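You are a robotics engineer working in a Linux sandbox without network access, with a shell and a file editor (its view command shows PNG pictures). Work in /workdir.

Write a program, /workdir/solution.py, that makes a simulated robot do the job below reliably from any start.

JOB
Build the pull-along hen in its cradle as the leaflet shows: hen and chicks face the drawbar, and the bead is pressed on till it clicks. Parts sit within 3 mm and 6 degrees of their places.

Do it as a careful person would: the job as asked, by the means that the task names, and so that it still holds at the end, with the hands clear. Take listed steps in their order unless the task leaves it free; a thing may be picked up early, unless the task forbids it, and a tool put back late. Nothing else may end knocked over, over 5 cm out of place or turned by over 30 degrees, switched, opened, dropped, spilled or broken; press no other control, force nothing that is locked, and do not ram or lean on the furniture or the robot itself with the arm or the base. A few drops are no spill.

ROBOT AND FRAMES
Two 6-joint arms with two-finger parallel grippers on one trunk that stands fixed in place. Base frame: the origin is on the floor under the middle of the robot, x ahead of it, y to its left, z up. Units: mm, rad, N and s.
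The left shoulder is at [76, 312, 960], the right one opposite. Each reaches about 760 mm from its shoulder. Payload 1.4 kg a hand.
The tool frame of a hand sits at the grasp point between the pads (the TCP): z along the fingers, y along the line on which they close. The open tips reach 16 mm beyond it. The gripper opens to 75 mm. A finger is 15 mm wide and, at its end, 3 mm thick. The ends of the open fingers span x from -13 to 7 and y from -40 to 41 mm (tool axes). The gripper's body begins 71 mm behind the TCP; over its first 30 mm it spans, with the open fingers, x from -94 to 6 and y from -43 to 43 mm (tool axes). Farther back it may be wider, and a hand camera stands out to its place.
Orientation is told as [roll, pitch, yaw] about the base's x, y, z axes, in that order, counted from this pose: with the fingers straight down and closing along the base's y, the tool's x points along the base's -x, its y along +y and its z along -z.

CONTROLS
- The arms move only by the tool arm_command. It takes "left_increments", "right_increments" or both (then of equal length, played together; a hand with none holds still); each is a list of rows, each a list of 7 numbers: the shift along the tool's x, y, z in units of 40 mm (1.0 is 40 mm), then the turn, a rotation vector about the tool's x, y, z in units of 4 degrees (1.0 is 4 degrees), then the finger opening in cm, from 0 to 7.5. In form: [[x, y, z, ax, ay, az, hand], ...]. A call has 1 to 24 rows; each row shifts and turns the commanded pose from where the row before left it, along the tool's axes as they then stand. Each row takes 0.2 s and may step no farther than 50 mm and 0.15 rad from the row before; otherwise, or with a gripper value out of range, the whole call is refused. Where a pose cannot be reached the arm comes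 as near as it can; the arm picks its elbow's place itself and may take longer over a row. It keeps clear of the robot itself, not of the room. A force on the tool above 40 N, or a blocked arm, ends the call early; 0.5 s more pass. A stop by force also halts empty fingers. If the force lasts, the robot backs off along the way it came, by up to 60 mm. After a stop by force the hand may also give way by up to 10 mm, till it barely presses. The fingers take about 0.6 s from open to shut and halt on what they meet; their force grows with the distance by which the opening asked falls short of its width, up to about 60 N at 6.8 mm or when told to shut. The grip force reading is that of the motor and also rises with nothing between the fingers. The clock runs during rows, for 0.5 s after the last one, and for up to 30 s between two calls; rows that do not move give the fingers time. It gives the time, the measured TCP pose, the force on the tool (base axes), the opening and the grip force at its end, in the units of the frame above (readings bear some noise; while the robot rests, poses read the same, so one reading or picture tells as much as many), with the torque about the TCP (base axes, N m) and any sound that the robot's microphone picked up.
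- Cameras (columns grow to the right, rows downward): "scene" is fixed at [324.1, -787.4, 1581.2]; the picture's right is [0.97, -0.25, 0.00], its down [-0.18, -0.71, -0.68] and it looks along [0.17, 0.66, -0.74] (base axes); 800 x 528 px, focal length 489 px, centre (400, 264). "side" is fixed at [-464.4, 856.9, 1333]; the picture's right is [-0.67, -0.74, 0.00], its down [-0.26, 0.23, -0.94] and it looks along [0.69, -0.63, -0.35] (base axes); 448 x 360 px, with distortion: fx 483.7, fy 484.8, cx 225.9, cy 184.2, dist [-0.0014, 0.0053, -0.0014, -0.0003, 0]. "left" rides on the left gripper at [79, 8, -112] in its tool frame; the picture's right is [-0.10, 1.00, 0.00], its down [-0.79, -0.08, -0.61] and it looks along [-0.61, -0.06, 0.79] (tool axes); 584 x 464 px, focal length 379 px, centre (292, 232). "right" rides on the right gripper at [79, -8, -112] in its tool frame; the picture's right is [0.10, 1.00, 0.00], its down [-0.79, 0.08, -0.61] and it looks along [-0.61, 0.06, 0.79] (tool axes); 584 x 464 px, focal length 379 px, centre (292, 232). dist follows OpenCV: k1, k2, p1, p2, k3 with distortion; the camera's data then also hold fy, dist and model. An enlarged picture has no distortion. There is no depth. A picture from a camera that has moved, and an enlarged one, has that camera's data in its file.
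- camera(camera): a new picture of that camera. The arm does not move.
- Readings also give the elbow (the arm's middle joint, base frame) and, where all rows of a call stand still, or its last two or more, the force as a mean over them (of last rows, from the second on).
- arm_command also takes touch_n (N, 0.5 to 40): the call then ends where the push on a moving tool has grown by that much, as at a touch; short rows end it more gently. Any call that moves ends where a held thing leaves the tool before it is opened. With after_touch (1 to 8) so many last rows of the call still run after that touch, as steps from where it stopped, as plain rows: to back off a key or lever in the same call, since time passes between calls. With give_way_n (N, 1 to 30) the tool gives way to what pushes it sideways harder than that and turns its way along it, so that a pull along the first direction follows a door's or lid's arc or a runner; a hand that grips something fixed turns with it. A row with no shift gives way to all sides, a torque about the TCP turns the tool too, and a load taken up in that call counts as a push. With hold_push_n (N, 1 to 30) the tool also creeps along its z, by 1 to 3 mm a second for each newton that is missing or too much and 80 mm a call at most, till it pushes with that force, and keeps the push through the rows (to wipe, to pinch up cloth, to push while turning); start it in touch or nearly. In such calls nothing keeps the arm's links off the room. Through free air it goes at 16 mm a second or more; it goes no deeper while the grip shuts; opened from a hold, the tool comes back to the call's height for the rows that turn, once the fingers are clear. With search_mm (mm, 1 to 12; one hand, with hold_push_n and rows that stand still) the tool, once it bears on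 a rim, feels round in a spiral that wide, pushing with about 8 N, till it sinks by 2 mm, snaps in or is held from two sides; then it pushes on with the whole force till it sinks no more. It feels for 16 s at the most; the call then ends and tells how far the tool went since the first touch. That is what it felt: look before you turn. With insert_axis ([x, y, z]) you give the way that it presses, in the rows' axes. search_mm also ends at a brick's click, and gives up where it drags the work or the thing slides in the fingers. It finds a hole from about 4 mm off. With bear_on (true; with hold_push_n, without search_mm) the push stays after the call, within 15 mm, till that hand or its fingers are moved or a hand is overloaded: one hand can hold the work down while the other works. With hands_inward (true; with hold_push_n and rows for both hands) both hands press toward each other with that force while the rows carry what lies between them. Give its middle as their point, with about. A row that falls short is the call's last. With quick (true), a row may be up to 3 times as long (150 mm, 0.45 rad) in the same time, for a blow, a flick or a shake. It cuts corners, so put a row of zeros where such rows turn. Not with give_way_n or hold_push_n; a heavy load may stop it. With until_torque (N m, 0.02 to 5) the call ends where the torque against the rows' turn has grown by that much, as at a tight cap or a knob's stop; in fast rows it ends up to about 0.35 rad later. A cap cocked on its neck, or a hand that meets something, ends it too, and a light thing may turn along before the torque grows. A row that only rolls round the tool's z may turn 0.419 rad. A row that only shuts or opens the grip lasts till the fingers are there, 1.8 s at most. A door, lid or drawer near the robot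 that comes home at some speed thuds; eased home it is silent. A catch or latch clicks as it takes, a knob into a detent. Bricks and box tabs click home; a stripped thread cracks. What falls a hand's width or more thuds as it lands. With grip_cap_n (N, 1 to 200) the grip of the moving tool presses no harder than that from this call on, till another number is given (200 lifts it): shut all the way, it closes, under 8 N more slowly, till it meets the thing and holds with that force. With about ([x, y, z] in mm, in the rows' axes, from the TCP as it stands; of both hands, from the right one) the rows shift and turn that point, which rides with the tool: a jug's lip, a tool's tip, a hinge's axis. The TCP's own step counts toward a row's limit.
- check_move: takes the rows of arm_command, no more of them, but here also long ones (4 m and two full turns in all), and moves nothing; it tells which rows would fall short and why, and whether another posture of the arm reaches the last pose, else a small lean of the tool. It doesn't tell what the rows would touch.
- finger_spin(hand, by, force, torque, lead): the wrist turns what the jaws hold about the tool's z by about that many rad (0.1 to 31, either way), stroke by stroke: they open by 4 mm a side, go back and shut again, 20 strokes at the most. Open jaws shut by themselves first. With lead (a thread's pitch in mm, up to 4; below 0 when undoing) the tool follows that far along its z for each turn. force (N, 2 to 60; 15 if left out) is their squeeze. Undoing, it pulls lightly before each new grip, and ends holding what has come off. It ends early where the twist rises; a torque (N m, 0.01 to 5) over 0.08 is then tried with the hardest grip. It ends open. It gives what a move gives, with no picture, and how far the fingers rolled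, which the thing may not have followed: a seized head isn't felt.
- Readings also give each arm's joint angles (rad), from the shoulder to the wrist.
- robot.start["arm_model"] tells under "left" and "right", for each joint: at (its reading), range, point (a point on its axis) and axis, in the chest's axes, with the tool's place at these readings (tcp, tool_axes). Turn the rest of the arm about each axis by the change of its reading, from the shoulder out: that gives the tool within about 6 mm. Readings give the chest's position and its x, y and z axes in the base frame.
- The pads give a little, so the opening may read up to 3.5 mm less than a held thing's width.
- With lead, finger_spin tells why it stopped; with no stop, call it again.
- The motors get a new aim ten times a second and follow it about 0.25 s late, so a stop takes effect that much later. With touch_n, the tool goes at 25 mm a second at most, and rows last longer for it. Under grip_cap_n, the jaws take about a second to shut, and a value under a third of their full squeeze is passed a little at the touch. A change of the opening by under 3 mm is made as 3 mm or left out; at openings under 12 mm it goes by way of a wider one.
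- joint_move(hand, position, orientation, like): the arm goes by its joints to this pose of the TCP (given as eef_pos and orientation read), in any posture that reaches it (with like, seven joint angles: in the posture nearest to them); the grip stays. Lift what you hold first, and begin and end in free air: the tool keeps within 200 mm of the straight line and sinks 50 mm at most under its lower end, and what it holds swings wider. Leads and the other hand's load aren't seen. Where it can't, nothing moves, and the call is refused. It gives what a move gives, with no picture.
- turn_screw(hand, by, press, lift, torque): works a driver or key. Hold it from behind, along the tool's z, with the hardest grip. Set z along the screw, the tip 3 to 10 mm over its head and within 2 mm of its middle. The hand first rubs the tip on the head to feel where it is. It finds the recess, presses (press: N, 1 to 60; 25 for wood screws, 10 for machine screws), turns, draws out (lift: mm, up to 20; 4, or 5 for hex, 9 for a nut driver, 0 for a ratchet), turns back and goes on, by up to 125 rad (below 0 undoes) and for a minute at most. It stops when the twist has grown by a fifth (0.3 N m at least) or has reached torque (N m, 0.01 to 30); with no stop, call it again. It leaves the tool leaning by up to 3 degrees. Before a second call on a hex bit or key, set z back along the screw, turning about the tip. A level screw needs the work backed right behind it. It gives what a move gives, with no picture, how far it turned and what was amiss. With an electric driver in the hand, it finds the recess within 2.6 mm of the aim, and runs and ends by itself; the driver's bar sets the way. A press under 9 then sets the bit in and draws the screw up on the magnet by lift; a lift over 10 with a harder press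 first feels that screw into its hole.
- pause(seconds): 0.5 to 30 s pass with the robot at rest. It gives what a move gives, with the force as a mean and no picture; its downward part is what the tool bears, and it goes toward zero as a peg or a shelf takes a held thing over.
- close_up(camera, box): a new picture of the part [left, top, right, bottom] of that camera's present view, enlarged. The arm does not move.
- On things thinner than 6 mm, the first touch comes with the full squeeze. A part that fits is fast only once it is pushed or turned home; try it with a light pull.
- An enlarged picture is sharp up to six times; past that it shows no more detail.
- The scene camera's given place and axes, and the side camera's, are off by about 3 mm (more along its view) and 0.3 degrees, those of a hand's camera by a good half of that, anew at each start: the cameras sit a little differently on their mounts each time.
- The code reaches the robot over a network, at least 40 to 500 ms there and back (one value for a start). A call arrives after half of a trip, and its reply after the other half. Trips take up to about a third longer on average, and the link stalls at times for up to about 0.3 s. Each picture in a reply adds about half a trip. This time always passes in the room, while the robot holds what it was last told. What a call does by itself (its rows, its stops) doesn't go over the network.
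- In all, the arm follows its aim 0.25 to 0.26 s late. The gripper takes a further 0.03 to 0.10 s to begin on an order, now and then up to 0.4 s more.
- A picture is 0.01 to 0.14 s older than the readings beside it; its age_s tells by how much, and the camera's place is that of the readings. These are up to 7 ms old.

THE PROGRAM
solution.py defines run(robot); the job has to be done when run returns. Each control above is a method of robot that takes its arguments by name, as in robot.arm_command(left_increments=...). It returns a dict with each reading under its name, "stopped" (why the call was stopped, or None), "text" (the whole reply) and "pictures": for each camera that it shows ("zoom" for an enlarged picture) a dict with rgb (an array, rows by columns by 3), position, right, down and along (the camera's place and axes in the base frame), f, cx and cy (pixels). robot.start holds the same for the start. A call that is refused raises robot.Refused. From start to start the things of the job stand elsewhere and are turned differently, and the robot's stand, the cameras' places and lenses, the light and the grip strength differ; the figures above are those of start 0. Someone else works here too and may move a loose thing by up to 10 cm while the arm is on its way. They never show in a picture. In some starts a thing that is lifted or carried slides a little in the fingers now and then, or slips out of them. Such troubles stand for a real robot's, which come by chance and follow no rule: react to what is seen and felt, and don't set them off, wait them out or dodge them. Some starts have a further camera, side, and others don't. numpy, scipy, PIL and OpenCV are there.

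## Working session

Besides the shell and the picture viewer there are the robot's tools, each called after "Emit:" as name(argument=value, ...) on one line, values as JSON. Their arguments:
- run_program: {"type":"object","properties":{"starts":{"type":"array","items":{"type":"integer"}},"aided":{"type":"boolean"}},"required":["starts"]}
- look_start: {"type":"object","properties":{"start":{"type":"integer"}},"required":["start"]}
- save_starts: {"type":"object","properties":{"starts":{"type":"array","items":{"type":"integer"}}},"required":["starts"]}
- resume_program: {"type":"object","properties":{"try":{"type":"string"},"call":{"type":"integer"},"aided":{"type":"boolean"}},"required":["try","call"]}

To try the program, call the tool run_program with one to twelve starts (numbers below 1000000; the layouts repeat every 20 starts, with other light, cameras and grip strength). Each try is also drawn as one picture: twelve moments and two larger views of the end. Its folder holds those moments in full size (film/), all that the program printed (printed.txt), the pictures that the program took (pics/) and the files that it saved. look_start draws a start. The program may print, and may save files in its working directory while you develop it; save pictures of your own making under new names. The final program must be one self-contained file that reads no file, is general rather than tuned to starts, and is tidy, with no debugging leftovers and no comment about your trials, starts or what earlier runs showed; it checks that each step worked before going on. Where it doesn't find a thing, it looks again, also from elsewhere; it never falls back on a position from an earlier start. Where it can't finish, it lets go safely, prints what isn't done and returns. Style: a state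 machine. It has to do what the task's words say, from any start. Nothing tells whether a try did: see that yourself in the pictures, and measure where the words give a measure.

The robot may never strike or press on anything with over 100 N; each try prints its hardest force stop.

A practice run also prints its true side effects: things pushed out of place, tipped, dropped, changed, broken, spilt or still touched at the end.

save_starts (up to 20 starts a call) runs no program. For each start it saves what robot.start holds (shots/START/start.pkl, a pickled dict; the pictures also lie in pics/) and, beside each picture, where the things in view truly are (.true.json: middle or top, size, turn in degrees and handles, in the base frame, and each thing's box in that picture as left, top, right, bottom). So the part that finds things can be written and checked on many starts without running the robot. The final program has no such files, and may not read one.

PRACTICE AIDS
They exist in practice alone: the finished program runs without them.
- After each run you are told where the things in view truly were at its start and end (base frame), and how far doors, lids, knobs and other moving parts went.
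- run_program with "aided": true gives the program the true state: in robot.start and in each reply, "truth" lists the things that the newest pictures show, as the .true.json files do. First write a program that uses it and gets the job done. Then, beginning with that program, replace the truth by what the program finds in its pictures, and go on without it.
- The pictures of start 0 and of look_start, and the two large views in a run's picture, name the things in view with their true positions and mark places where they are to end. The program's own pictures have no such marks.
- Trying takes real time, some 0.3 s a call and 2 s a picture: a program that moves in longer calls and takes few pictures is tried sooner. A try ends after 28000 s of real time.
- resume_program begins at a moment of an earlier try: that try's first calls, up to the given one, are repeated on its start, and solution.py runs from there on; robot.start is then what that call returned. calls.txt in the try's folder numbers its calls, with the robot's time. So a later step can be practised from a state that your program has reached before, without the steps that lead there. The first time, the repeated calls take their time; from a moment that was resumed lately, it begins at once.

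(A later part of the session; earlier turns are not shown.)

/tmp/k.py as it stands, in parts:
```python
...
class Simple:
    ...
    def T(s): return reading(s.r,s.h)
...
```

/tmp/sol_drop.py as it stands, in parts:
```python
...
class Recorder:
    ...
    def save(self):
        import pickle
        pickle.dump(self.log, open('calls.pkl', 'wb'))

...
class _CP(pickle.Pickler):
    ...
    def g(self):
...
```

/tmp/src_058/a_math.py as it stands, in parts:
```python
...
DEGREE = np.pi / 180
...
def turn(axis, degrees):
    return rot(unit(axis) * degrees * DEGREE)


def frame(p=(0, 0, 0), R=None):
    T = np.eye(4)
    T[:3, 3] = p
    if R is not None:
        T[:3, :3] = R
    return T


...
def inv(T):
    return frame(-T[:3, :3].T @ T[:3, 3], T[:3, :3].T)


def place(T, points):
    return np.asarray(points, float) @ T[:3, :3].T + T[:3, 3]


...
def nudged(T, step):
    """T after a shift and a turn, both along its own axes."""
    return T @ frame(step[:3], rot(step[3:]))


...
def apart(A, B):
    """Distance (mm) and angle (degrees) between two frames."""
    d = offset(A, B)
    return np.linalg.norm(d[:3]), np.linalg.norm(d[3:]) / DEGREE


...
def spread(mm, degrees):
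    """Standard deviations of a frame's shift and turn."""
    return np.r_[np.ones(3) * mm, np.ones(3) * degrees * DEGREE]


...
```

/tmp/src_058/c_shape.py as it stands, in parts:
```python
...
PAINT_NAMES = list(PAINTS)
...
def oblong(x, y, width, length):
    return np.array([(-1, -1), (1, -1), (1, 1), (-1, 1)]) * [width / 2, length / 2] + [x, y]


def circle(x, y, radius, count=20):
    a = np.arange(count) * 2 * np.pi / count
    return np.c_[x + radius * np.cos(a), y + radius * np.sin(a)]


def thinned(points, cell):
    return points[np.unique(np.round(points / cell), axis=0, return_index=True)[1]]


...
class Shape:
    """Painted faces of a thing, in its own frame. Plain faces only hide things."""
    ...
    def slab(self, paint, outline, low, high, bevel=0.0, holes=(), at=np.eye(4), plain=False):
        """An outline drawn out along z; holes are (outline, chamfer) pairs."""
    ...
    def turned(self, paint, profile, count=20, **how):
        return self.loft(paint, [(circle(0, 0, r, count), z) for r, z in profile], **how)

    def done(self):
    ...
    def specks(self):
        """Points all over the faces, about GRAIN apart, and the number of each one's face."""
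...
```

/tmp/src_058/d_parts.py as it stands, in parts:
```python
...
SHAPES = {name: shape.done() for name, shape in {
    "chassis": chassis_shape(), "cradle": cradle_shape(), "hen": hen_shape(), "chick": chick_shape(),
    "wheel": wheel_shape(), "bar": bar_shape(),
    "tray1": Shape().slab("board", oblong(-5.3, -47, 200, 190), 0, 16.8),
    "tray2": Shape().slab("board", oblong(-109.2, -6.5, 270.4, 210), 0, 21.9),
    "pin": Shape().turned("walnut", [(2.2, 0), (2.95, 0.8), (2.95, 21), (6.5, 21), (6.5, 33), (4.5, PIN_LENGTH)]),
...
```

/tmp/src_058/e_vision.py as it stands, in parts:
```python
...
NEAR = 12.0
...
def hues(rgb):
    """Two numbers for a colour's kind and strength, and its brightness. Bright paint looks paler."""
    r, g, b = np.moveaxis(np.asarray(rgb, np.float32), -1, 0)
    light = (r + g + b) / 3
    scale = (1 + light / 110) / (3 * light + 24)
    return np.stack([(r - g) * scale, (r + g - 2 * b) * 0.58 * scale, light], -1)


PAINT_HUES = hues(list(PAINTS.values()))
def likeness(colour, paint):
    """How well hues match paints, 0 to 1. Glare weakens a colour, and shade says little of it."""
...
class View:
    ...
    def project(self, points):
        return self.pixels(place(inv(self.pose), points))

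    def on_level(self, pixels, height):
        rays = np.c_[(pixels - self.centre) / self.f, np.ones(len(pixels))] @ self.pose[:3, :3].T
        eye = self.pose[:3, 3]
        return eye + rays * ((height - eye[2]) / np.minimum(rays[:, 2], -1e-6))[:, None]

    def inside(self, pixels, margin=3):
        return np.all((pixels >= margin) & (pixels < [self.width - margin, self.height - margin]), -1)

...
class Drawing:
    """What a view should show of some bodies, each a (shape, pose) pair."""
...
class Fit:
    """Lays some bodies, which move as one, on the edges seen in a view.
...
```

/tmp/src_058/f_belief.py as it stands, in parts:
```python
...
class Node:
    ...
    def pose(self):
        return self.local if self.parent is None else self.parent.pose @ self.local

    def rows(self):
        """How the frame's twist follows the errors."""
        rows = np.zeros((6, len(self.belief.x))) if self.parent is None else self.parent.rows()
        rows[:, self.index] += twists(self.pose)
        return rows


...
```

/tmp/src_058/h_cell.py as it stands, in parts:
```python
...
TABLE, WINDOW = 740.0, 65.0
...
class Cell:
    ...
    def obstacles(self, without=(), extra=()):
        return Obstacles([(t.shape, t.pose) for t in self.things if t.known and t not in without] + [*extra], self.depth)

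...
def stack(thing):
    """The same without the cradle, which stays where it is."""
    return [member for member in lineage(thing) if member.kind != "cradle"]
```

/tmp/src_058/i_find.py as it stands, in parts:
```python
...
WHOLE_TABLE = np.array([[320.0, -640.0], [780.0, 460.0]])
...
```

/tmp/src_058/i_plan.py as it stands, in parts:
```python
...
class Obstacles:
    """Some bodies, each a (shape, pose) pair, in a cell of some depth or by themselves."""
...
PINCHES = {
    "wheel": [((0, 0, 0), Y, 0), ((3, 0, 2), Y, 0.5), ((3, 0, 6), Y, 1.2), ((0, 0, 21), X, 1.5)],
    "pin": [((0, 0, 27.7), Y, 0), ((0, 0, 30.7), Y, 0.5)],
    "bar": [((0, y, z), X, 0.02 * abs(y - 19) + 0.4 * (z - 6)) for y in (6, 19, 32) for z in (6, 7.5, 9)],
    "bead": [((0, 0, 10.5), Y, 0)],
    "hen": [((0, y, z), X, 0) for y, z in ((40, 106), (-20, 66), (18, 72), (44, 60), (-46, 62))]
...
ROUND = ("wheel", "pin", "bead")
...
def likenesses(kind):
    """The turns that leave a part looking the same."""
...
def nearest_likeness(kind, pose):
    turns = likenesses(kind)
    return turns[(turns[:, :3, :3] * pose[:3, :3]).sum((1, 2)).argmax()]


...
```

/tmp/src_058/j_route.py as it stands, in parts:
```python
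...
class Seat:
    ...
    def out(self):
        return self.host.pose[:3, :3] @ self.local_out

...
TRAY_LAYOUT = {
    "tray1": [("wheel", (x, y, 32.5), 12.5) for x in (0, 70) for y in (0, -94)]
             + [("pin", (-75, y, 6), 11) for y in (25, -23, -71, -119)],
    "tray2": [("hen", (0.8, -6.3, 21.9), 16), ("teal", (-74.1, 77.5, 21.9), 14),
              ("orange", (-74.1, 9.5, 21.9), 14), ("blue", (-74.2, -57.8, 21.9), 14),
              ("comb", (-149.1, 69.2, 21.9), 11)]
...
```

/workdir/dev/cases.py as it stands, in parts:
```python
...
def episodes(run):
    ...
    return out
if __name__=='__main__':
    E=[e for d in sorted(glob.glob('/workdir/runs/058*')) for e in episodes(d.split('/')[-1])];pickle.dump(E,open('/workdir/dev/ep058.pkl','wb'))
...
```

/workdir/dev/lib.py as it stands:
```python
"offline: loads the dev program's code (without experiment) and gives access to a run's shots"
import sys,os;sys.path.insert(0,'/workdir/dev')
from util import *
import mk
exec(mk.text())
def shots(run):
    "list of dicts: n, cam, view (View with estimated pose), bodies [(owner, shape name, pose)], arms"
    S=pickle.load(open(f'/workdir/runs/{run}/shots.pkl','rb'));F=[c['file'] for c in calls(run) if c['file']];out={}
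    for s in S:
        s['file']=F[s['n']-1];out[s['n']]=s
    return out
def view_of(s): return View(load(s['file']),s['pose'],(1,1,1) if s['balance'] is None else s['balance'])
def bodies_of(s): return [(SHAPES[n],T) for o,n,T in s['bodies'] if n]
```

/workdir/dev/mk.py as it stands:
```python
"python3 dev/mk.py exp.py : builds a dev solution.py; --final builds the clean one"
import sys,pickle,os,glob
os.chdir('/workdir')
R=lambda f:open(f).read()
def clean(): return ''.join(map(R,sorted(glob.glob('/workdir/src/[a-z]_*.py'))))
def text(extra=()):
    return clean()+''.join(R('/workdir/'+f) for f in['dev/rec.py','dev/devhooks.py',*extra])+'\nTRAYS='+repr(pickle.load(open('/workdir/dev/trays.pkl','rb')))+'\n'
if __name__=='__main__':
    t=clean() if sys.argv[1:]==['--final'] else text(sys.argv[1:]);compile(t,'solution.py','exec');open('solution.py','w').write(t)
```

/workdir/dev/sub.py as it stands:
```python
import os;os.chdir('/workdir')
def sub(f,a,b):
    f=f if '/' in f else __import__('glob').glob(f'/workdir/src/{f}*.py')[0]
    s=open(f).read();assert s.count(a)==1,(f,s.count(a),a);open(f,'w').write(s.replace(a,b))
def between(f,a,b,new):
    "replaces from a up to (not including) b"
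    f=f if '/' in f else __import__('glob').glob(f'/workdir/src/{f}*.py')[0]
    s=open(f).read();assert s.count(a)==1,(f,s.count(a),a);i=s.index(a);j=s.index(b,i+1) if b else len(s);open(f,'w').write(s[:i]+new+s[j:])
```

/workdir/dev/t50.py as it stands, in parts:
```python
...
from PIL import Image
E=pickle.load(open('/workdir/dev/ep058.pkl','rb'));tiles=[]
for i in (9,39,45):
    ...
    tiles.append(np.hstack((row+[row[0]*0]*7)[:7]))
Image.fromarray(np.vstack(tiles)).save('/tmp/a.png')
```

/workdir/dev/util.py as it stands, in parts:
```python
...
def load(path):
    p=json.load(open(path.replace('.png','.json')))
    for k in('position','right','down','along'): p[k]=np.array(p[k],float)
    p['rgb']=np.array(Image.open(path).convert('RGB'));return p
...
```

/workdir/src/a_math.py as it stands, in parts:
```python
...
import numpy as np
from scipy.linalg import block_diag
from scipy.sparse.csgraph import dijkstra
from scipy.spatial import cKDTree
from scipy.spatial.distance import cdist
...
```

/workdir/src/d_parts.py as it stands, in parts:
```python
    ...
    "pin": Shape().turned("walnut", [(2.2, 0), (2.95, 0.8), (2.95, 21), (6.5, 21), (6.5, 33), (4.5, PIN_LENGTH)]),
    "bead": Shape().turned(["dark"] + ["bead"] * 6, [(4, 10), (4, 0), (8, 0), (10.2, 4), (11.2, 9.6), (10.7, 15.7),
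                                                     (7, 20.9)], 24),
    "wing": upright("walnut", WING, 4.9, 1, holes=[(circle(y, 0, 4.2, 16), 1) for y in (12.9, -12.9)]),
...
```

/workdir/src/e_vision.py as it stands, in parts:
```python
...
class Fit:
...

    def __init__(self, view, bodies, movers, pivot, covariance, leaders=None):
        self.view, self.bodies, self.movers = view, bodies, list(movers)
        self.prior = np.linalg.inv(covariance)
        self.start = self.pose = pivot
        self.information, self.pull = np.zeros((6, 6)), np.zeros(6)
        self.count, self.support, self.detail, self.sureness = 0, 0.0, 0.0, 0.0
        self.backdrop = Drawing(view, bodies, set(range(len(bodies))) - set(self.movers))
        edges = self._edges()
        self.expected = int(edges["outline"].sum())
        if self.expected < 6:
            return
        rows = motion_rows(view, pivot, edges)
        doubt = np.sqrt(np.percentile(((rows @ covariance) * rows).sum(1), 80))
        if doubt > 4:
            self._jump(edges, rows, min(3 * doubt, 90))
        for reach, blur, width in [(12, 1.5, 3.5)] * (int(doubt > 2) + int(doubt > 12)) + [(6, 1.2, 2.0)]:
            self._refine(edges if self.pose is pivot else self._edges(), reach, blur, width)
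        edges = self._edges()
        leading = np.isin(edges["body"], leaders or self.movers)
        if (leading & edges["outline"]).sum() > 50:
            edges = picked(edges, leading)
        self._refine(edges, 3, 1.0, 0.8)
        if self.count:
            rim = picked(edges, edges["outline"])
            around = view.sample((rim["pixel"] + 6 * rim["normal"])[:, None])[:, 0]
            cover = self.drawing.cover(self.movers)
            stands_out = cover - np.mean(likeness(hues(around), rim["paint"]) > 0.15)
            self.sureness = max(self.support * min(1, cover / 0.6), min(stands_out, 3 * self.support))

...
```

```bash
cd /workdir && cat > src/i_hunt.py <<'E'


# ---------------------------------------------------------------- finding a part that lies anyhow

VOXEL = 4.0
ABOVE_TABLE = np.array([[312.0, -660.0, TABLE + 3], [820.0, 480.0, TABLE + 112]])
CAMERA_DOUBT = np.diag(spread(1.2, 0.4) ** 2)


def main_paints(shape):
    counts = np.bincount(shape.paints[shape.specks[1]])
    return np.nonzero(counts > 0.55 * counts.max())[0]


@lru_cache(None)
def slots(tray):
    """The dark mouths of a tray's slots."""
    shape, top = Shape(), SHAPES[tray].points[:, 2].max()
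    for kind, at, _ in TRAY_LAYOUT[tray]:
        points = SHAPES[kind].cloud + at
        low, high = np.percentile(points[points[:, 2] < top - 1, :2], (0, 100), axis=0)
        shape.slab("walnut", oblong(*(low + high) / 2, *(high - low + 1)), top, top + 0.1, plain=True)
    return shape.done()


def widened(image, pixels):
    return cv2.dilate(image.astype(np.float32), np.ones((2 * round(pixels) + 1,) * 2, np.uint8))


class Glimpse:
    """A picture's evidence, from -1 to 1, of a lost part's paint where no known body accounts for it."""

    def __init__(self, view, bodies, shape):
        mouths = [(slots(tray), pose) for body, pose in bodies for tray in TRAY_LAYOUT if body is SHAPES[tray]]
        self.view, self.bodies, self.shape = view, bodies + mouths, shape
        self.backdrop = Drawing(view, self.bodies)
        self.scale = view.f / np.linalg.norm(view.on_level(view.centre[None], TABLE + 30) - view.pose[:3, 3])
        colour, painted = hues(cv2.blur(view.rgb, (3, 3))), self.backdrop.paints[self.backdrop.face]
        like = np.max([likeness(colour, paint) for paint in main_paints(shape)], 0)
        known = np.full(like.shape, 0.12)
        for paint in np.unique(painted[painted >= 0]):
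            known = np.maximum(known, likeness(colour, paint) * widened(painted == paint, 2 * self.scale))
        self.odds = ((like - known) / (like + known)).astype(np.float32)
        ground = view.on_level(np.indices(like.shape).reshape(2, -1).T[:, ::-1], TABLE)[:, 0].reshape(like.shape)
        self.odds[(ground < WHOLE_TABLE[0, 0]) & (painted < 0) & (self.odds > 0)] *= 0.2

    def at(self, points, slack=0.0):
        """The evidence at some points or within some mm of them; none where they are hidden."""
        seen = place(inv(self.view.pose), points)
        pixels = self.view.pixels(seen).clip(-9, 9000).reshape(len(points), -1, 2).astype(np.float32)
        odds, nearness = (cv2.remap(widened(image, slack * self.scale), pixels, None, cv2.INTER_NEAREST).reshape(seen.shape[:-1])
                          for image in (self.odds, self.backdrop.nearness))
        return odds * (nearness * seen[..., 2] < 1) * (seen[..., 2] > NEAR)

    def overlaps(self, middle, clouds, shifts):
        """The evidence (mm^2) within the outlines of the part's turned clouds, at each shift from a point."""
        view, step, half, most = self.view, self.shape.radius / 10, 14, 10
        to_camera = inv(view.pose)
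        depth, centre = place(to_camera, middle)[2], view.project(middle)
        size = view.f * step / depth

        def cells(offsets, reach):
            return np.round((view.project(middle + offsets) - centre) / size).clip(-reach, reach).astype(int) + reach

        front = self.backdrop.nearness * (depth - 0.4 * self.shape.radius) > 1
        odds = cv2.blur(np.where(front, np.maximum(self.odds, 0), self.odds), (max(round(size), 1),) * 2)
        corner, width = centre - (half + most) * size, 2 * half + 1
        patch = cv2.warpAffine(odds, np.c_[size * np.eye(2), corner], (width + 2 * most,) * 2,
                               flags=cv2.INTER_LINEAR | cv2.WARP_INVERSE_MAP)
        windows = np.lib.stride_tricks.sliding_window_view(patch, (width, width)).reshape(-1, width ** 2)
        masks = np.zeros((len(clouds), width ** 2), np.float32)
        np.put_along_axis(masks, cells(clouds, half) @ [1, width], 1, 1)
        return (masks @ windows.T)[:, cells(shifts, most) @ [1, 2 * most + 1]] * step ** 2

    def fit(self, pivot, doubt):
        bodies = self.bodies + [(self.shape, pivot @ frame(-self.shape.middle))]
        return Fit(self.view, bodies, [len(self.bodies)], pivot, doubt + CAMERA_DOUBT, backdrop=self.backdrop)

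    def evidence(self, fit):
        """The evidence (mm^2) for the part as it has been fitted, and how much of it shows."""
        drawing = fit.drawing
        shown = drawing.owners[drawing.face] == len(self.bodies)
        area = 1 / (self.view.f * drawing.nearness[shown]) ** 2
        sense = np.where(np.isin(drawing.paints[drawing.face[shown]], main_paints(self.shape)), 1, -1)
        return area @ (sense * self.odds[shown]), area.sum()


class Poll:
    """What the glimpses from several places say of each spot above the table."""

    def __init__(self, shape):
        self.spots = np.stack(np.meshgrid(*(np.arange(*span, VOXEL) for span in ABOVE_TABLE.T), indexing="ij"), -1)
        self.shape, self.votes, self.hope = shape, {}, np.ones(self.spots.shape[:-1], np.float32)

    def add(self, glimpse):
        eye, votes = tuple(np.round(glimpse.view.pose[:3, 3] / 50)), glimpse.at(self.spots, 2).astype(np.float16)
        self.votes[eye] = np.where(votes == 0, self.votes.get(eye, votes), votes)

    def likeliest(self, near=None):
        """The spot where most of the part's paint is, also near a point only; and how much, up to about 1."""
        total = sum(np.minimum(votes, 1.2 * votes) for votes in map(np.float32, self.votes.values()))
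        filled, size = np.clip(total / 1.2, 0, 1) ** 2, 0.35 * self.shape.radius
        inner = thinned(self.shape.cloud, VOXEL) - self.shape.middle
        whole = np.exp(-(inner ** 2).sum(1) / size ** 2 / 2).sum() / (2.5 * size / VOXEL) ** 3
        amount = gaussian_filter(filled, size / VOXEL, mode="constant", truncate=2.5) / whole * self.hope
        if near is not None:
            amount *= np.linalg.norm(self.spots - near, axis=-1) < self.shape.radius + 25
        return self.spots.reshape(-1, 3)[amount.argmax()], amount.max()

    def dismiss(self, spot):
        self.hope[np.linalg.norm(self.spots - spot, axis=-1) < 0.6 * self.shape.radius + 15] *= 0.3


def rough_poses(kind, glimpses, middle, count):
    """Frames at a part's middle, clearly unlike each other, in which its outline covers most evidence."""
    shape = SHAPES[kind]
    level = [turn(Z, yaw) @ turn(Y, tilt) for tilt in range(0, 360, 90) for yaw in range(0, 360, 10)]
    axes = np.concatenate([level, Rotation.random(1200 if kind in ROUND else 5000, random_state=0).as_matrix()])
    cloud = thinned(0.96 * (shape.cloud - shape.middle), shape.radius / 12)
    shifts = np.indices((11, 11, 11)).reshape(3, -1).T * shape.radius / 10 - shape.radius / 2
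    scores = []
    for some in np.array_split(axes, len(axes) // 500):
        clouds = cloud @ np.swapaxes(some, 1, 2)
        sunk = TABLE - middle[2] - clouds[..., 2].min(1)[:, None] - shifts[:, 2] > 2 + shape.radius / 15
        scores.append(np.where(sunk, -np.inf, sum(glimpse.overlaps(middle, clouds, shifts) for glimpse in glimpses)))
    scores = np.concatenate(scores)
    best = scores.max(1)
    for _ in range(count):
        k = best.argmax()
        yield frame(middle + shifts[scores[k].argmax()], axes[k])
        twins = (axes[k] @ likenesses(kind)[:, :3, :3]).reshape(-1, 9)
        best[(axes.reshape(-1, 9) @ twins.T).max(1) > 1 + 2 * np.cos(35 * DEGREE)] = -np.inf


class Finding:
    """A rough frame at a part's middle, laid on the edges in some glimpses; and how well they bear it out."""

    def __init__(self, glimpses, pivot):
        shape = glimpses[0].shape
        for sigma in (spread(1 + shape.radius / 20, 7), spread(1.5, 4)):
            doubt = np.diag(sigma ** 2)
            for glimpse in glimpses:
                fit = glimpse.fit(pivot, doubt)
                if fit.support > 0.4:
                    gain = doubt @ np.linalg.inv(np.eye(6) + fit.information @ (doubt + CAMERA_DOUBT))
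                    pivot, doubt = nudged(pivot, gain @ fit.pull), doubt - gain @ fit.information @ doubt
        fits = [glimpse.fit(pivot, 0) for glimpse in glimpses]
        evidence, area = np.array([glimpse.evidence(fit) for glimpse, fit in zip(glimpses, fits)]).T
        edges = np.array([(fit.support + fit.detail) / 2 for fit in fits])
        self.pivot, self.pose = pivot, pivot @ frame(-shape.middle)
        self.merit = evidence.sum() + 2 * area @ (edges - 0.6)
        self.fits, self.evidence, self.area, self.edges = fits, evidence, area, edges


def best_finding(kind, glimpses, middle):
    """How a part near a point most likely lies."""
    middle = next(rough_poses(kind, glimpses, middle, 1))[:3, 3]
    findings = [Finding(glimpses, pivot) for pivot in rough_poses(kind, glimpses, middle, 6)]
    best = max(findings, key=lambda finding: finding.merit)
    findings += [Finding(glimpses, best.pivot @ frame(R=turn(axis, 180))) for axis in (X, Y, Z)]
    return sorted(findings, key=lambda finding: -finding.merit)
E
cd dev && python3 - <<'E'
from sub import *
sub('a_','from scipy.linalg import block_diag\n','from scipy.linalg import block_diag\nfrom scipy.ndimage import gaussian_filter\n')
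sub('e_','covariance, leaders=None):','covariance, leaders=None, backdrop=None):')
sub('e_','self.backdrop = Drawing(view, bodies, set(','self.backdrop = backdrop or Drawing(view, bodies, set(')
sub('d_','''Shape().turned(["dark"] + ["bead"] * 6, [(4, 10), (4, 0), (8, 0), (10.2, 4), (11.2, 9.6), (10.7, 15.7),
                                                     (7, 20.9)], 24),''','''Shape().turned(["dark", "beech"] + ["bead"] * 6,
                           [(4, 10), (4, 0), (5.3, 0), (8, 0), (10.2, 4), (11.2, 9.6), (10.7, 15.7), (7, 20.9)], 24),''')
E
cat > hunt.py <<'E'
"offline: python3 hunt.py episodes... -> /tmp/a.png"
from lib import *
from PIL import Image
E=pickle.load(open('/workdir/dev/ep058.pkl','rb'));rows=[]
def tile(g,c,r,F=None,odds=False,S=150):
    v=g.view;p=v.project(c);d=place(inv(v.pose),c)[2];k=S/2/(v.f/d*r);M=np.array([[k,0,S/2-k*p[0]],[0,k,S/2-k*p[1]]])
    src=(255*(np.clip(v.rgb,0,255)/255)**.8).astype(np.uint8) if not odds else np.dstack([(127+127*g.odds).astype(np.uint8)]*3)
    im=cv2.warpAffine(cv2.GaussianBlur(src,(0,0),max(.4/k,.01)),M,(S,S),flags=cv2.INTER_CUBIC)
    if F is not None:
        B=g.bodies+[(g.shape,F.pose)];e=Drawing(v,B,[len(B)-1],g.backdrop).edges(len(B)-1,3/k,3000)
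        for q in e['pixel']: cv2.circle(im,tuple(np.round((M@np.r_[q,1])*16).astype(int)),3,(255,0,255),-1,cv2.LINE_AA,4)
    return im
if __name__=='__main__':
  for i in map(int,sys.argv[1:]):
    e=E[i];shape=SHAPES[e['kind']];P=Poll(shape);G=[];t=time.time()
    for n,s in e['S'].items():
        v=view_of(s);B=[(SHAPES[k],T) for o,k,T in s['bodies'] if k and not(k==e['kind'] and all(np.linalg.norm(q-place(T,shape.middle))>5 for q in e['known']))]
        G.append((n,s['cam'],v,B))
    wide={}
    for n,cam,v,B in G:
        if v.f<(400 if cam in('left','right') else 2000): P.add(Glimpse(v,B,shape))
    c,amt=P.likeliest();best={}
    for n,cam,v,B in G:
        d=place(inv(v.pose),c)[2];eye=tuple(np.round(v.pose[:3,3]/50))
        if d>50 and v.inside(v.project(c),v.f/d*shape.radius*.5) and v.f/d>best.get(eye,(0,))[0]: best[eye]=(v.f/d,n,v,B)
    gl=[(sc,Glimpse(v,B,shape)) for sc,n,v,B in best.values()];near=c+np.random.default_rng(0).normal(0,shape.radius/3,(200,1,3));near[...,2]=np.maximum(near[...,2],c[2])
    gl=[g for sc,g in sorted(gl,key=lambda x:-min(x[0],2)*np.mean(x[1].at(near)!=0)**2)][:3]
    if not gl: print(i,'no view');continue
    t1=time.time();Fs=best_finding(e['kind'],gl,c);F=Fs[0]
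    def far(a,b): return apart(a.pose@nearest_likeness(e['kind'],inv(a.pose)@b.pose),b.pose)[1]>20
    riv=next((f for f in Fs if far(F,f)),F)
    print(i,e['kind'],'eyes',len(P.votes),'spot',c,f'amt {amt:.2f}','true',e['true'] and e['true']['centre'],'fit',F.pivot[:3,3].round(),f'merit {F.merit/F.area.sum():.2f} rival {riv.merit/F.area.sum():.2f} ev',F.evidence/(F.area+1),'edges',F.edges,'area',F.area.round(),f't {t1-t:.0f} {time.time()-t1:.0f}',flush=True)
    r=shape.radius*1.15+6;m=F.pivot[:3,3];row=[tile(g,m,r,F) for g in gl];row=(row+[row[0]*0]*3)[:3]+[tile(gl[0],m,r,None,True)];cv2.putText(row[0],str(i),(2,12),0,.45,(255,255,0));rows.append(np.hstack(row))
  rows+=[rows[0]*0]*(len(rows)%2);Image.fromarray(np.vstack([np.hstack(rows[i:i+2]) for i in range(0,len(rows),2)])).save(os.environ.get('OUT','/tmp/a.png'))
E
rm -f /tmp/a.png; python3 hunt.py 1 3 5 6 7 10 14 15 20 22 25 28 29 32 33 47
```

```text
1 pin eyes 3 spot [524. -40. 815.] amt 2.09 true [398.0, -89.0, 747.0] fit [529. -40. 807.] merit -0.11 rival -0.23 ev [0.49 0.63 0.54] edges [0.47 0.02 0.33] area [336. 308. 149.] t 1 2
3 hen eyes 10 spot [ 556. -256.  791.] amt 4.37 true [639.0, -224.0, 764.0] fit [ 573. -223.  754.] merit -0.14 rival -0.15 ev [0.41 0.6  0.55] edges [0.09 0.41 0.34] area [8344. 8452. 5601.] t 7 7
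5 chick eyes 3 spot [ 560. -408.  779.] amt 1.39 true None fit [ 569. -404.  769.] merit 1.26 rival 0.66 ev [ 0.69  0.63 -0.86] edges [0.91 0.89 0.  ] area [1727.  795.   14.] t 1 4
6 pin eyes 3 spot [492.  88. 755.] amt 1.49 true [498.0, 77.0, 747.0] fit [497.  78. 746.] merit 1.46 rival 1.00 ev [0.72 0.75] edges [0.95 0.98] area [315. 319.] t 1 2
7 pin eyes 3 spot [496.  52. 755.] amt 1.58 true [448.0, 67.0, 746.0] fit [496.  45. 745.] merit 1.49 rival 0.74 ev [0.73 0.74 0.75] edges [0.97 0.96 0.98] area [314. 314. 293.] t 1 3
10 hen eyes 3 spot [ 672. -388.  807.] amt 3.31 true [652.0, -361.0, 832.0] fit [ 641. -372.  833.] merit -0.39 rival -0.46 ev [0.42 0.29 0.13] edges [0.22 0.19 0.6 ] area [8902. 5563.  621.] t 1 7
14 orange eyes 4 spot [ 656. -192.  755.] amt 1.98 true [640.0, -202.0, 752.0] fit [ 643. -201.  752.] merit 1.25 rival 0.41 ev [0.66 0.57 0.64] edges [0.98 0.76 0.99] area [1105.  751.  569.] t 1 3
15 teal eyes 10 spot [ 604. -276.  755.] amt 1.49 true [597.0, -279.0, 755.0] fit [ 600. -279.  754.] merit 0.68 rival 0.20 ev [ 0.39  0.42 -0.01] edges [0.84 0.88 0.63] area [879. 435. 484.] t 3 3
20 pin eyes 3 spot [808. -52. 835.] amt 1.25 true [619.0, 6.0, 747.0] fit [807. -50. 846.] merit 1.15 rival 1.01 ev [0.48] edges [0.93] area [220.] t 1 1
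22 hen eyes 3 spot [660. -16. 787.] amt 3.96 true [676.0, -16.0, 768.0] fit [677. -11. 769.] merit 1.25 rival 0.36 ev [0.67 0.66 0.62] edges [0.91 0.89 0.89] area [8245. 9893. 8061.] t 2 7
25 blue eyes 2 spot [ 624. -180.  755.] amt 1.58 true [609.0, -196.0, 745.0] fit [ 609. -189.  756.] merit 0.86 rival 0.78 ev [0.65 0.63] edges [0.77 0.64] area [455. 423.] t 1 2
28 comb eyes 4 spot [ 500. -388.  779.] amt 1.93 true [496.0, -389.0, 780.0] fit [ 497. -387.  780.] merit 1.39 rival 1.25 ev [0.65 0.58 0.74] edges [0.96 1.   0.93] area [444. 694. 406.] t 1 3
29 pin eyes 4 spot [800. -36. 795.] amt 2.01 true [708.0, -77.0, 747.0] fit [799. -36. 785.] merit 0.62 rival 0.40 ev [0.45 0.42 0.33] edges [0.63 0.57 0.86] area [295. 321. 499.] t 2 1
32 hen eyes 9 spot [ 700. -348.  795.] amt 4.25 true [696.0, -342.0, 792.0] fit [ 700. -341.  792.] merit 1.30 rival 0.30 ev [0.56 0.68 0.63] edges [0.94 0.94 0.94] area [8063. 9659. 6398.] t 5 7
33 chick eyes 11 spot [ 536. -312.  767.] amt 2.31 true None fit [ 532. -317.  772.] merit 1.15 rival 0.45 ev [0.51 0.71 0.55] edges [0.92 0.95 0.83] area [ 813.  593. 1239.] t 5 5
47 chick eyes 5 spot [ 548. -316.  767.] amt 1.67 true None fit [ 553. -318.  758.] merit 0.90 rival 0.06 ev [0.47 0.4  0.05] edges [0.88 0.93 0.85] area [1075. 1194.  968.] t 2 4
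```

View /tmp/a.png

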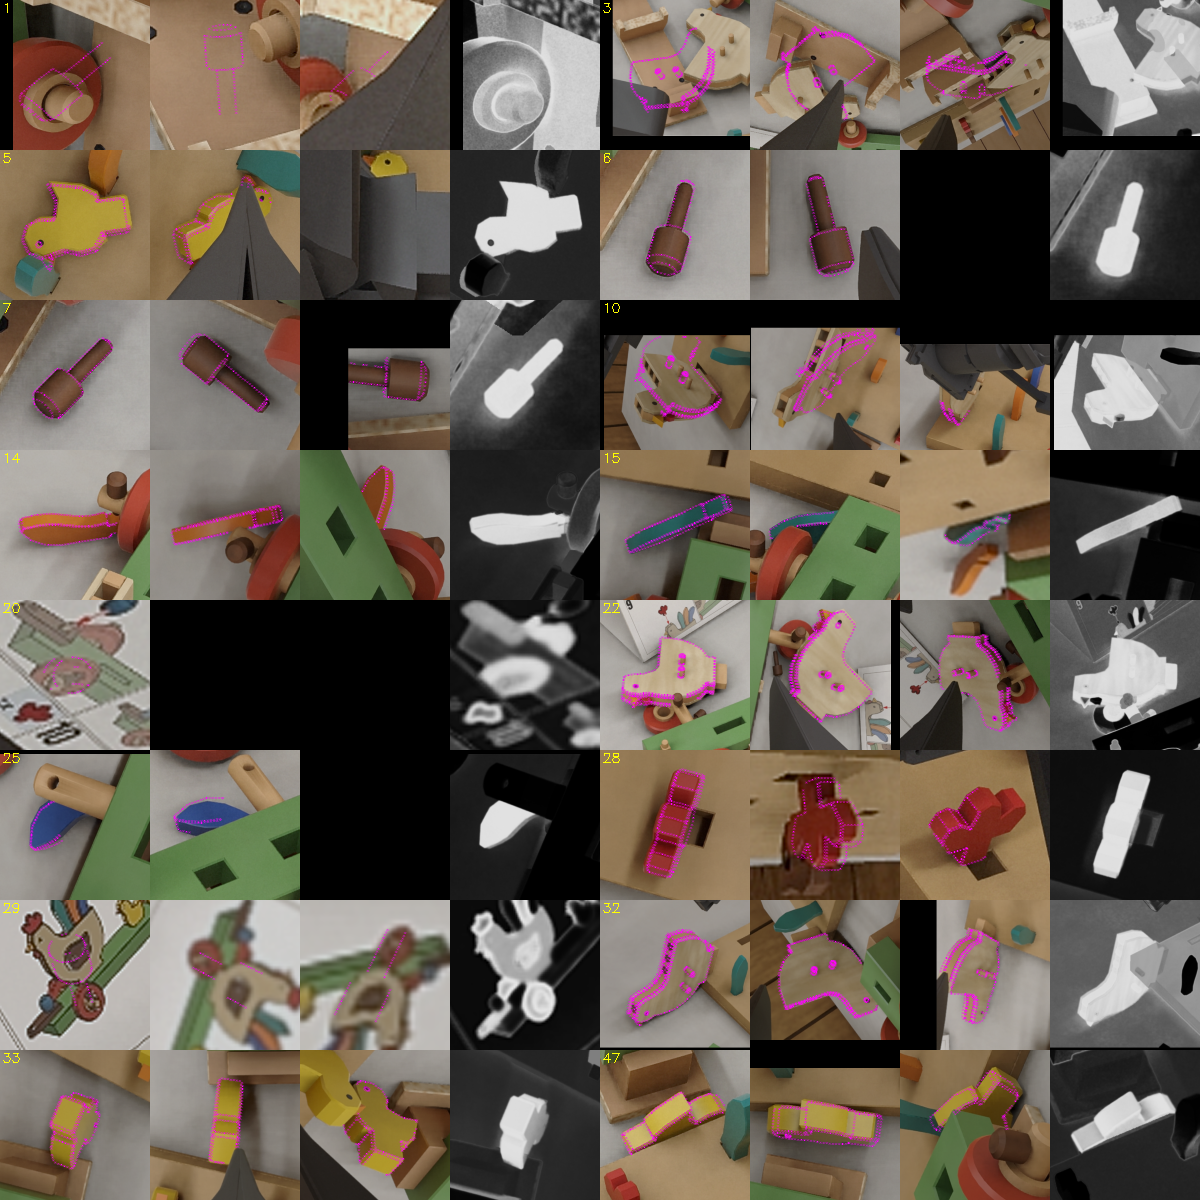

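```bash
cd /workdir/dev && cat > t51.py <<'E'
from hunt import *
e=E[10];shape=SHAPES['hen'];c=np.array([672,-388,807.]);T=[];seen=set()
for n,s in e['S'].items():
    v=view_of(s);eye=tuple(np.round(v.pose[:3,3]/50))
    print(n,s['cam'],round(v.f),[k for o,k,_ in s['bodies']].count('hen'),end='; ')
    if eye in seen or not v.inside(v.project(c)): continue
    seen.add(eye);g=Glimpse(v,[(SHAPES[k],P) for o,k,P in s['bodies'] if k and k!='hen'],shape);T.append(np.vstack([tile(g,c,150,S=300),tile(g,c,150,odds=True,S=300)]))
Image.fromarray(np.hstack(T)).save('/tmp/a.png')
E
rm /tmp/a.png; python3 t51.py
```

```text
462 scene 2003 0; 463 scene 2996 0; 464 scene 3054 0; 465 scene 2996 0; 466 scene 2967 0; 467 scene 2834 0; 468 scene 2808 0; 469 scene 2834 0; 470 scene 2886 0; 471 scene 2906 0; 472 scene 2940 0; 473 scene 2886 0; 474 scene 2924 0; 475 right 379 0; 476 right 588 0; 477 right 598 0; 478 right 578 0; 479 right 578 0; 480 right 498 0; 481 right 537 0; 482 right 523 0; 483 right 513 0; 484 right 546 0; 485 right 556 0; 486 right 538 0; 487 right 539 0; 488 left 379 0; 489 left 918 0; 490 left 902 0; 491 left 926 0; 492 left 950 0; 493 left 596 0; 494 left 576 0; 495 left 616 0; 496 left 588 0; 497 left 837 0; 498 left 748 0; 499 left 817 0; 500 left 719 0; 501 scene 1568 1; 
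```

View /tmp/a.png

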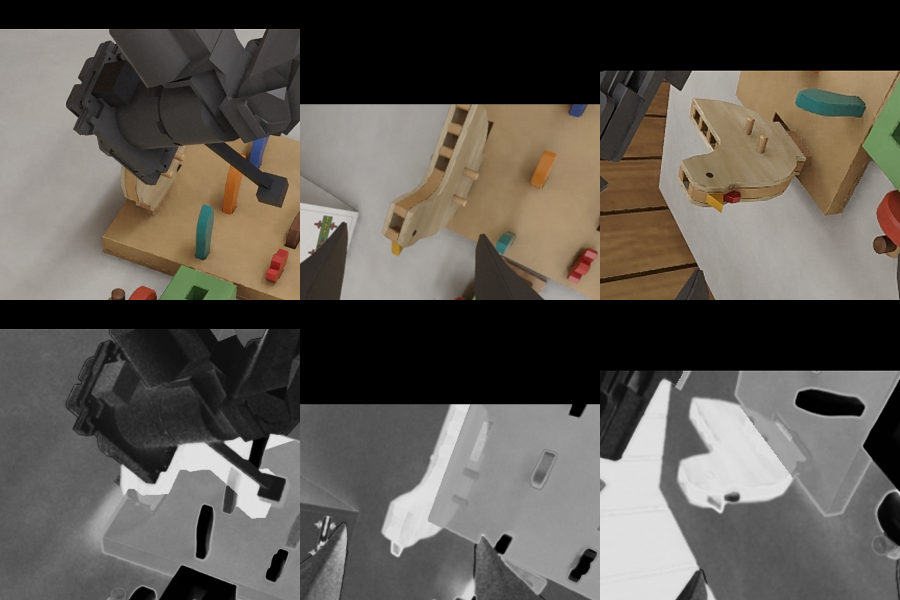

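```bash
cd /workdir/dev && python3 - <<'E'
from sub import *
f='/workdir/src/i_hunt.py'
between(f,"def main_paints","@lru_cache",'''def main_paints(shape):
    counts = np.bincount(shape.paints[shape.specks[1]])
    return np.argsort(-counts)[:np.sum(counts > 0.55 * counts.max())]


''')
between(f,"        like = np.max([likeness(colour, paint) for paint in main","    def at(self",'''        like = np.max([likeness(colour, paint) for paint in main_paints(shape)], 0)
        known = np.full(like.shape, 0.12)
        for paint in np.unique(painted[painted >= 0]):
            zone = widened(painted == paint, 2 * self.scale) > 0
            known[zone] = np.maximum(known[zone], rather_than(colour[zone], paint, main_paints(shape)[0]))
        ground = view.on_level(np.indices(like.shape).reshape(2, -1).T[:, ::-1], TABLE).reshape(*like.shape, 3)
        beyond = np.any((ground < ABOVE_TABLE[0] - 9 * Z) | (ground > ABOVE_TABLE[1] + 80 * X), -1) & (painted < 0)
        self.odds = ((like - known) / (like + known)).astype(np.float32)
        self.odds[(beyond | (painted == PAINT_NAMES.index("dark"))) & (self.odds > 0)] *= 0.15

''')
sub(f,"class Glimpse:",'''def rather_than(colours, paint, rival):
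    """How well the hues of a patch match its paint, leaving out those that lean to a rival paint."""
    like, way = likeness(colours, paint), (PAINT_HUES[rival] - PAINT_HUES[paint])[:2]
    if paint == rival or np.sum(like > 0.3) < 200:
        return like
    lean = colours[:, :2] @ way / (way @ way)
    return like * np.clip(1.6 - 2.4 * (lean - np.median(lean[like > 0.3])), 0, 1)


class Glimpse:''')
between(f,"    def __init__(self, shape):\n        self.spots","    def add(self, glimpse)",'''    def __init__(self, shape, obstacles):
        self.spots = np.stack(np.meshgrid(*(np.arange(*span, VOXEL) for span in ABOVE_TABLE.T), indexing="ij"), -1)
        far = obstacles.coarse.query(self.spots, distance_upper_bound=min(shape.radius, 40))[0]
        self.shape, self.votes = shape, {}
        self.hope = 1.0 * (np.minimum(far, self.spots[..., 2] - TABLE) < shape.radius)

''')
sub(f,"np.array([[312.0,","np.array([[318.0,")
sub('/workdir/dev/hunt.py',"P=Poll(shape);","P=Poll(shape,Obstacles([(SHAPES[k],T) for o,k,T in e['S'][e['a']]['bodies'] if k and o not in('left','right',e['kind'])]));")
E
rm /tmp/a.png; python3 t51.py; python3 -c "
from lib import *
for k in PINCHES: print(k,[PAINT_NAMES[p] for p in main_paints(SHAPES[k])],round(SHAPES[k].radius))"
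```

```text
462 scene 2003 0; 463 scene 2996 0; 464 scene 3054 0; 465 scene 2996 0; 466 scene 2967 0; 467 scene 2834 0; 468 scene 2808 0; 469 scene 2834 0; 470 scene 2886 0; 471 scene 2906 0; 472 scene 2940 0; 473 scene 2886 0; 474 scene 2924 0; 475 right 379 0; 476 right 588 0; 477 right 598 0; 478 right 578 0; 479 right 578 0; 480 right 498 0; 481 right 537 0; 482 right 523 0; 483 right 513 0; 484 right 546 0; 485 right 556 0; 486 right 538 0; 487 right 539 0; 488 left 379 0; 489 left 918 0; 490 left 902 0; 491 left 926 0; 492 left 950 0; 493 left 596 0; 494 left 576 0; 495 left 616 0; 496 left 588 0; 497 left 837 0; 498 left 748 0; 499 left 817 0; 500 left 719 0; 501 scene 1568 1; wheel ['red'] 28
pin ['walnut'] 18
bar ['walnut'] 38
bead ['bead'] 13
hen ['birch', 'beech'] 84
wing ['walnut'] 32
teal ['teal'] 38
orange ['orange'] 38
blue ['blue'] 33
comb ['red'] 20
chick ['yellow'] 33
```

View /tmp/a.png

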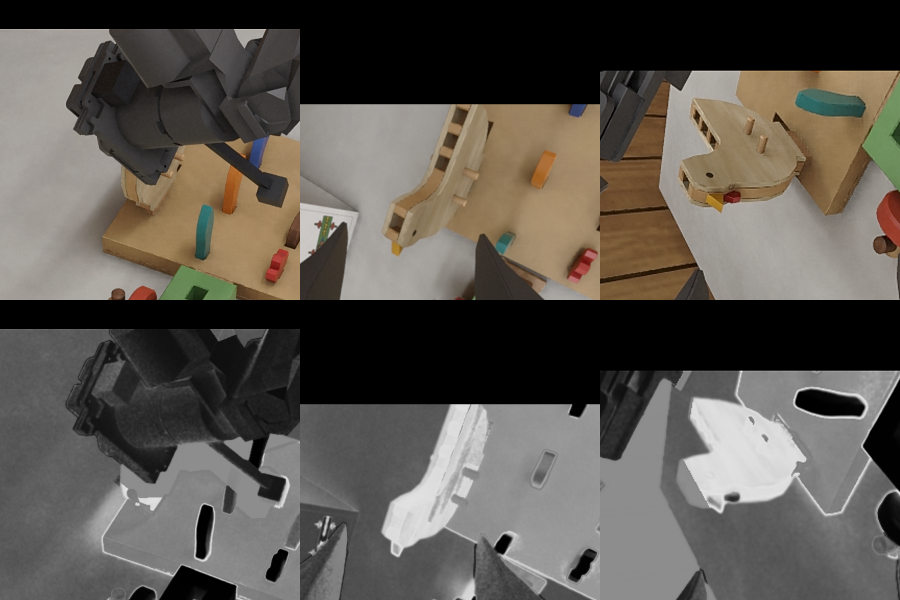

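```bash
cd /workdir/dev && python3 - <<'E'
from sub import *
f='/workdir/src/i_hunt.py'
sub(f,"self.odds = ((like - known) / (like + known)).astype(np.float32)","self.odds = widened(-widened((known - like) / (like + known), 2), 2)")
E
rm /tmp/a.png; export OMP_NUM_THREADS=1 OPENBLAS_NUM_THREADS=1; (OUT=/tmp/b.png python3 hunt.py 30 31 34 35 36 37 38 39 40 41 42 43 44 45 46 48 > /tmp/b.txt &) ; python3 hunt.py 0 4 8 9 10 11 12 13 17 18 19 20 21 23 24 26 27 29; sleep 10; cat /tmp/b.txt
```

```text
0 wheel eyes 1 spot [814. 156. 767.] amt 0.00 true None fit [827. 175. 797.] merit 0.10 rival -0.41 ev [0.] edges [0.65] area [1367.] t 0 1
4 chick eyes 1 spot [610. -92. 795.] amt 0.04 true None fit [584. -66. 823.] merit -0.92 rival -1.13 ev [-0.31] edges [0.3] area [642.] t 0 1
8 no view
9 bead eyes 2 spot [466. 196. 751.] amt 0.71 true None fit [464. 198. 759.] merit 1.10 rival 0.88 ev [0.55] edges [0.88] area [433.] t 0 1
10 hen eyes 3 spot [ 666. -384.  807.] amt 3.43 true [652.0, -361.0, 832.0] fit [ 655. -361.  832.] merit 1.23 rival 0.09 ev [0.59 0.56 0.34] edges [0.93 0.92 1.  ] area [7569. 5478.  486.] t 2 7
11 wing eyes 1 spot [ 422. -176.  759.] amt 1.09 true [422.0, -176.0, 758.0] fit [ 421. -196.  754.] merit 1.00 rival 0.78 ev [0.72] edges [0.74] area [1396.] t 0 2
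12 wing eyes 5 spot [ 422. -164.  763.] amt 1.94 true [507.0, -415.0, 772.0] fit [ 426. -177.  757.] merit 1.19 rival 1.18 ev [0.69 0.61 0.59] edges [0.88 0.86 0.95] area [699. 807.  93.] t 3 3
13 blue eyes 10 spot [ 602. -412.  775.] amt 1.99 true [601.0, -404.0, 779.0] fit [ 605. -404.  777.] merit 0.82 rival -0.05 ev [0.45 0.49 0.47] edges [0.7  0.82 0.77] area [580. 808. 560.] t 3 4
17 wheel eyes 3 spot [598. 228. 771.] amt 0.42 true [597.0, 241.0, 770.0] fit [599. 246. 772.] merit 1.39 rival 0.06 ev [0.67 0.  ] edges [0.96 0.  ] area [2293.    0.] t 1 3
18 pin eyes 1 spot [ 798. -112.  751.] amt 0.26 true [619.0, 6.0, 747.0] fit [ 780. -105.  754.] merit 0.61 rival 0.40 ev [0.27] edges [0.77] area [189.] t 0 1
19 pin eyes 1 spot [794. 252. 751.] amt 0.41 true [619.0, 6.0, 747.0] fit [776. 249. 751.] merit 0.84 rival 0.79 ev [0.54] edges [0.75] area [202.] t 0 1
20 pin eyes 3 spot [634. 160. 755.] amt 0.59 true [619.0, 6.0, 747.0] fit [637. 157. 764.] merit 1.31 rival 1.17 ev [0.71 0.  ] edges [0.9 0. ] area [316.   0.] t 1 1
21 bar eyes 1 spot [522. 116. 767.] amt 0.92 true [524.0, 135.0, 745.0] fit [528. 121. 783.] merit 1.01 rival 1.01 ev [0.69] edges [0.76] area [737.] t 0 2
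23 wing eyes 1 spot [ 694. -232.  755.] amt 0.34 true [410.0, -108.0, 757.0] fit [ 686. -203.  754.] merit -0.04 rival -0.07 ev [0.21] edges [0.47] area [1669.] t 0 1
24 wing eyes 1 spot [ 514. -472.  783.] amt 0.17 true [515.0, -468.0, 781.0] fit [ 505. -463.  813.] merit 0.50 rival 0.31 ev [0.32] edges [0.69] area [758.] t 0 2
26 orange eyes 2 spot [ 578. -200.  831.] amt 0.51 true None fit [ 594. -160.  862.] merit -0.44 rival -0.50 ev [ 0.23 -0.5 ] edges [0.27 0.  ] area [799.   2.] t 1 2
27 teal eyes 2 spot [ 590. -164.  803.] amt 0.29 true [606.0, -162.0, 748.0] fit [ 599. -160.  772.] merit 0.81 rival 0.75 ev [ 0.44 -0.07] edges [0.83 0.  ] area [794.  36.] t 1 2
29 pin eyes 4 spot [798.  40. 755.] amt 1.18 true [708.0, -77.0, 747.0] fit [783.  41. 771.] merit 0.20 rival 0.14 ev [0.38 0.25 0.08] edges [0.97 0.86 0.  ] area [179. 180. 204.] t 1 1
30 pin eyes 1 spot [802. 108. 755.] amt 0.30 true None fit [786. 114. 770.] merit 0.13 rival 0.07 ev [0.16] edges [0.58] area [255.] t 1 1
31 bar eyes 1 spot [518. 132. 767.] amt 0.87 true [516.0, 154.0, 755.0] fit [522. 140. 781.] merit 1.06 rival 0.87 ev [0.65] edges [0.81] area [747.] t 0 1
34 chick eyes 2 spot [ 530. -312.  763.] amt 0.82 true None fit [ 526. -322.  757.] merit 1.11 rival 1.05 ev [0.72 0.  ] edges [0.8 0. ] area [643.   0.] t 0 2
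35 wheel eyes 1 spot [718. -32. 755.] amt 0.36 true [734.0, -30.0, 752.0] fit [692. -31. 766.] merit -0.35 rival -0.77 ev [0.24] edges [0.3] area [1137.] t 0 3
36 wheel eyes 2 spot [810. 136. 767.] amt 0.16 true None fit [782. 127. 778.] merit -1.00 rival -1.08 ev [-0.26  0.  ] edges [0.23 0.  ] area [1191.    0.] t 1 2
37 pin eyes 1 spot [806.  28. 755.] amt 0.29 true None fit [788.  34. 762.] merit 0.78 rival 0.67 ev [0.26] edges [0.86] area [217.] t 0 1
38 no view
39 bead eyes 2 spot [438. 136. 751.] amt 0.71 true None fit [437. 141. 759.] merit 1.16 rival 1.10 ev [0.64] edges [0.86] area [448.] t 0 1
40 hen eyes 1 spot [718. -40. 795.] amt 1.00 true [700.0, -71.0, 767.0] fit [654. -26. 853.] merit 0.48 rival 0.44 ev [0.51] edges [0.59] area [5742.] t 0 3
41 wheel eyes 11 spot [790.  32. 767.] amt 0.00 true [317.0, -178.0, 12.0] fit [818.  26. 795.] merit -1.40 rival -1.53 ev [-0.76 -0.21 -0.34] edges [0.15 0.   0.1 ] area [ 326.  299. 1525.] t 3 2
42 wheel eyes 2 spot [ 330. -212.  755.] amt 0.02 true [317.0, -178.0, 12.0] fit [ 304. -186.  783.] merit -1.12 rival -1.24 ev [0.02] edges [0.03] area [2201.] t 1 1
43 pin eyes 1 spot [810.  68. 755.] amt 0.01 true None fit [801.  77. 759.] merit -0.73 rival -0.82 ev [0.11] edges [0.18] area [285.] t 0 1
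44 bar eyes 1 spot [458. 168. 783.] amt 0.09 true None fit [453. 180. 783.] merit 0.44 rival 0.21 ev [0.04] edges [0.8] area [871.] t 0 2
45 bead eyes 1 spot [530.  40. 755.] amt 0.00 true None fit [543.  43. 768.] merit -1.28 rival -1.49 ev [-0.07  0.  ] edges [0. 0.] area [4. 0.] t 0 1
46 hen eyes 6 spot [558. 180. 787.] amt 1.26 true [405.0, 177.0, 24.0] fit [524. 239. 762.] merit -0.54 rival -0.66 ev [0.18 0.23 0.14] edges [0.25 0.27 0.13] area [9183. 6463. 3356.] t 4 7
48 chick eyes 11 spot [ 534. -308.  763.] amt 2.94 true None fit [ 523. -300.  771.] merit 1.35 rival 0.09 ev [0.7  0.72 0.62] edges [0.92 0.93 0.95] area [1854. 1885.  877.] t 4 5
```

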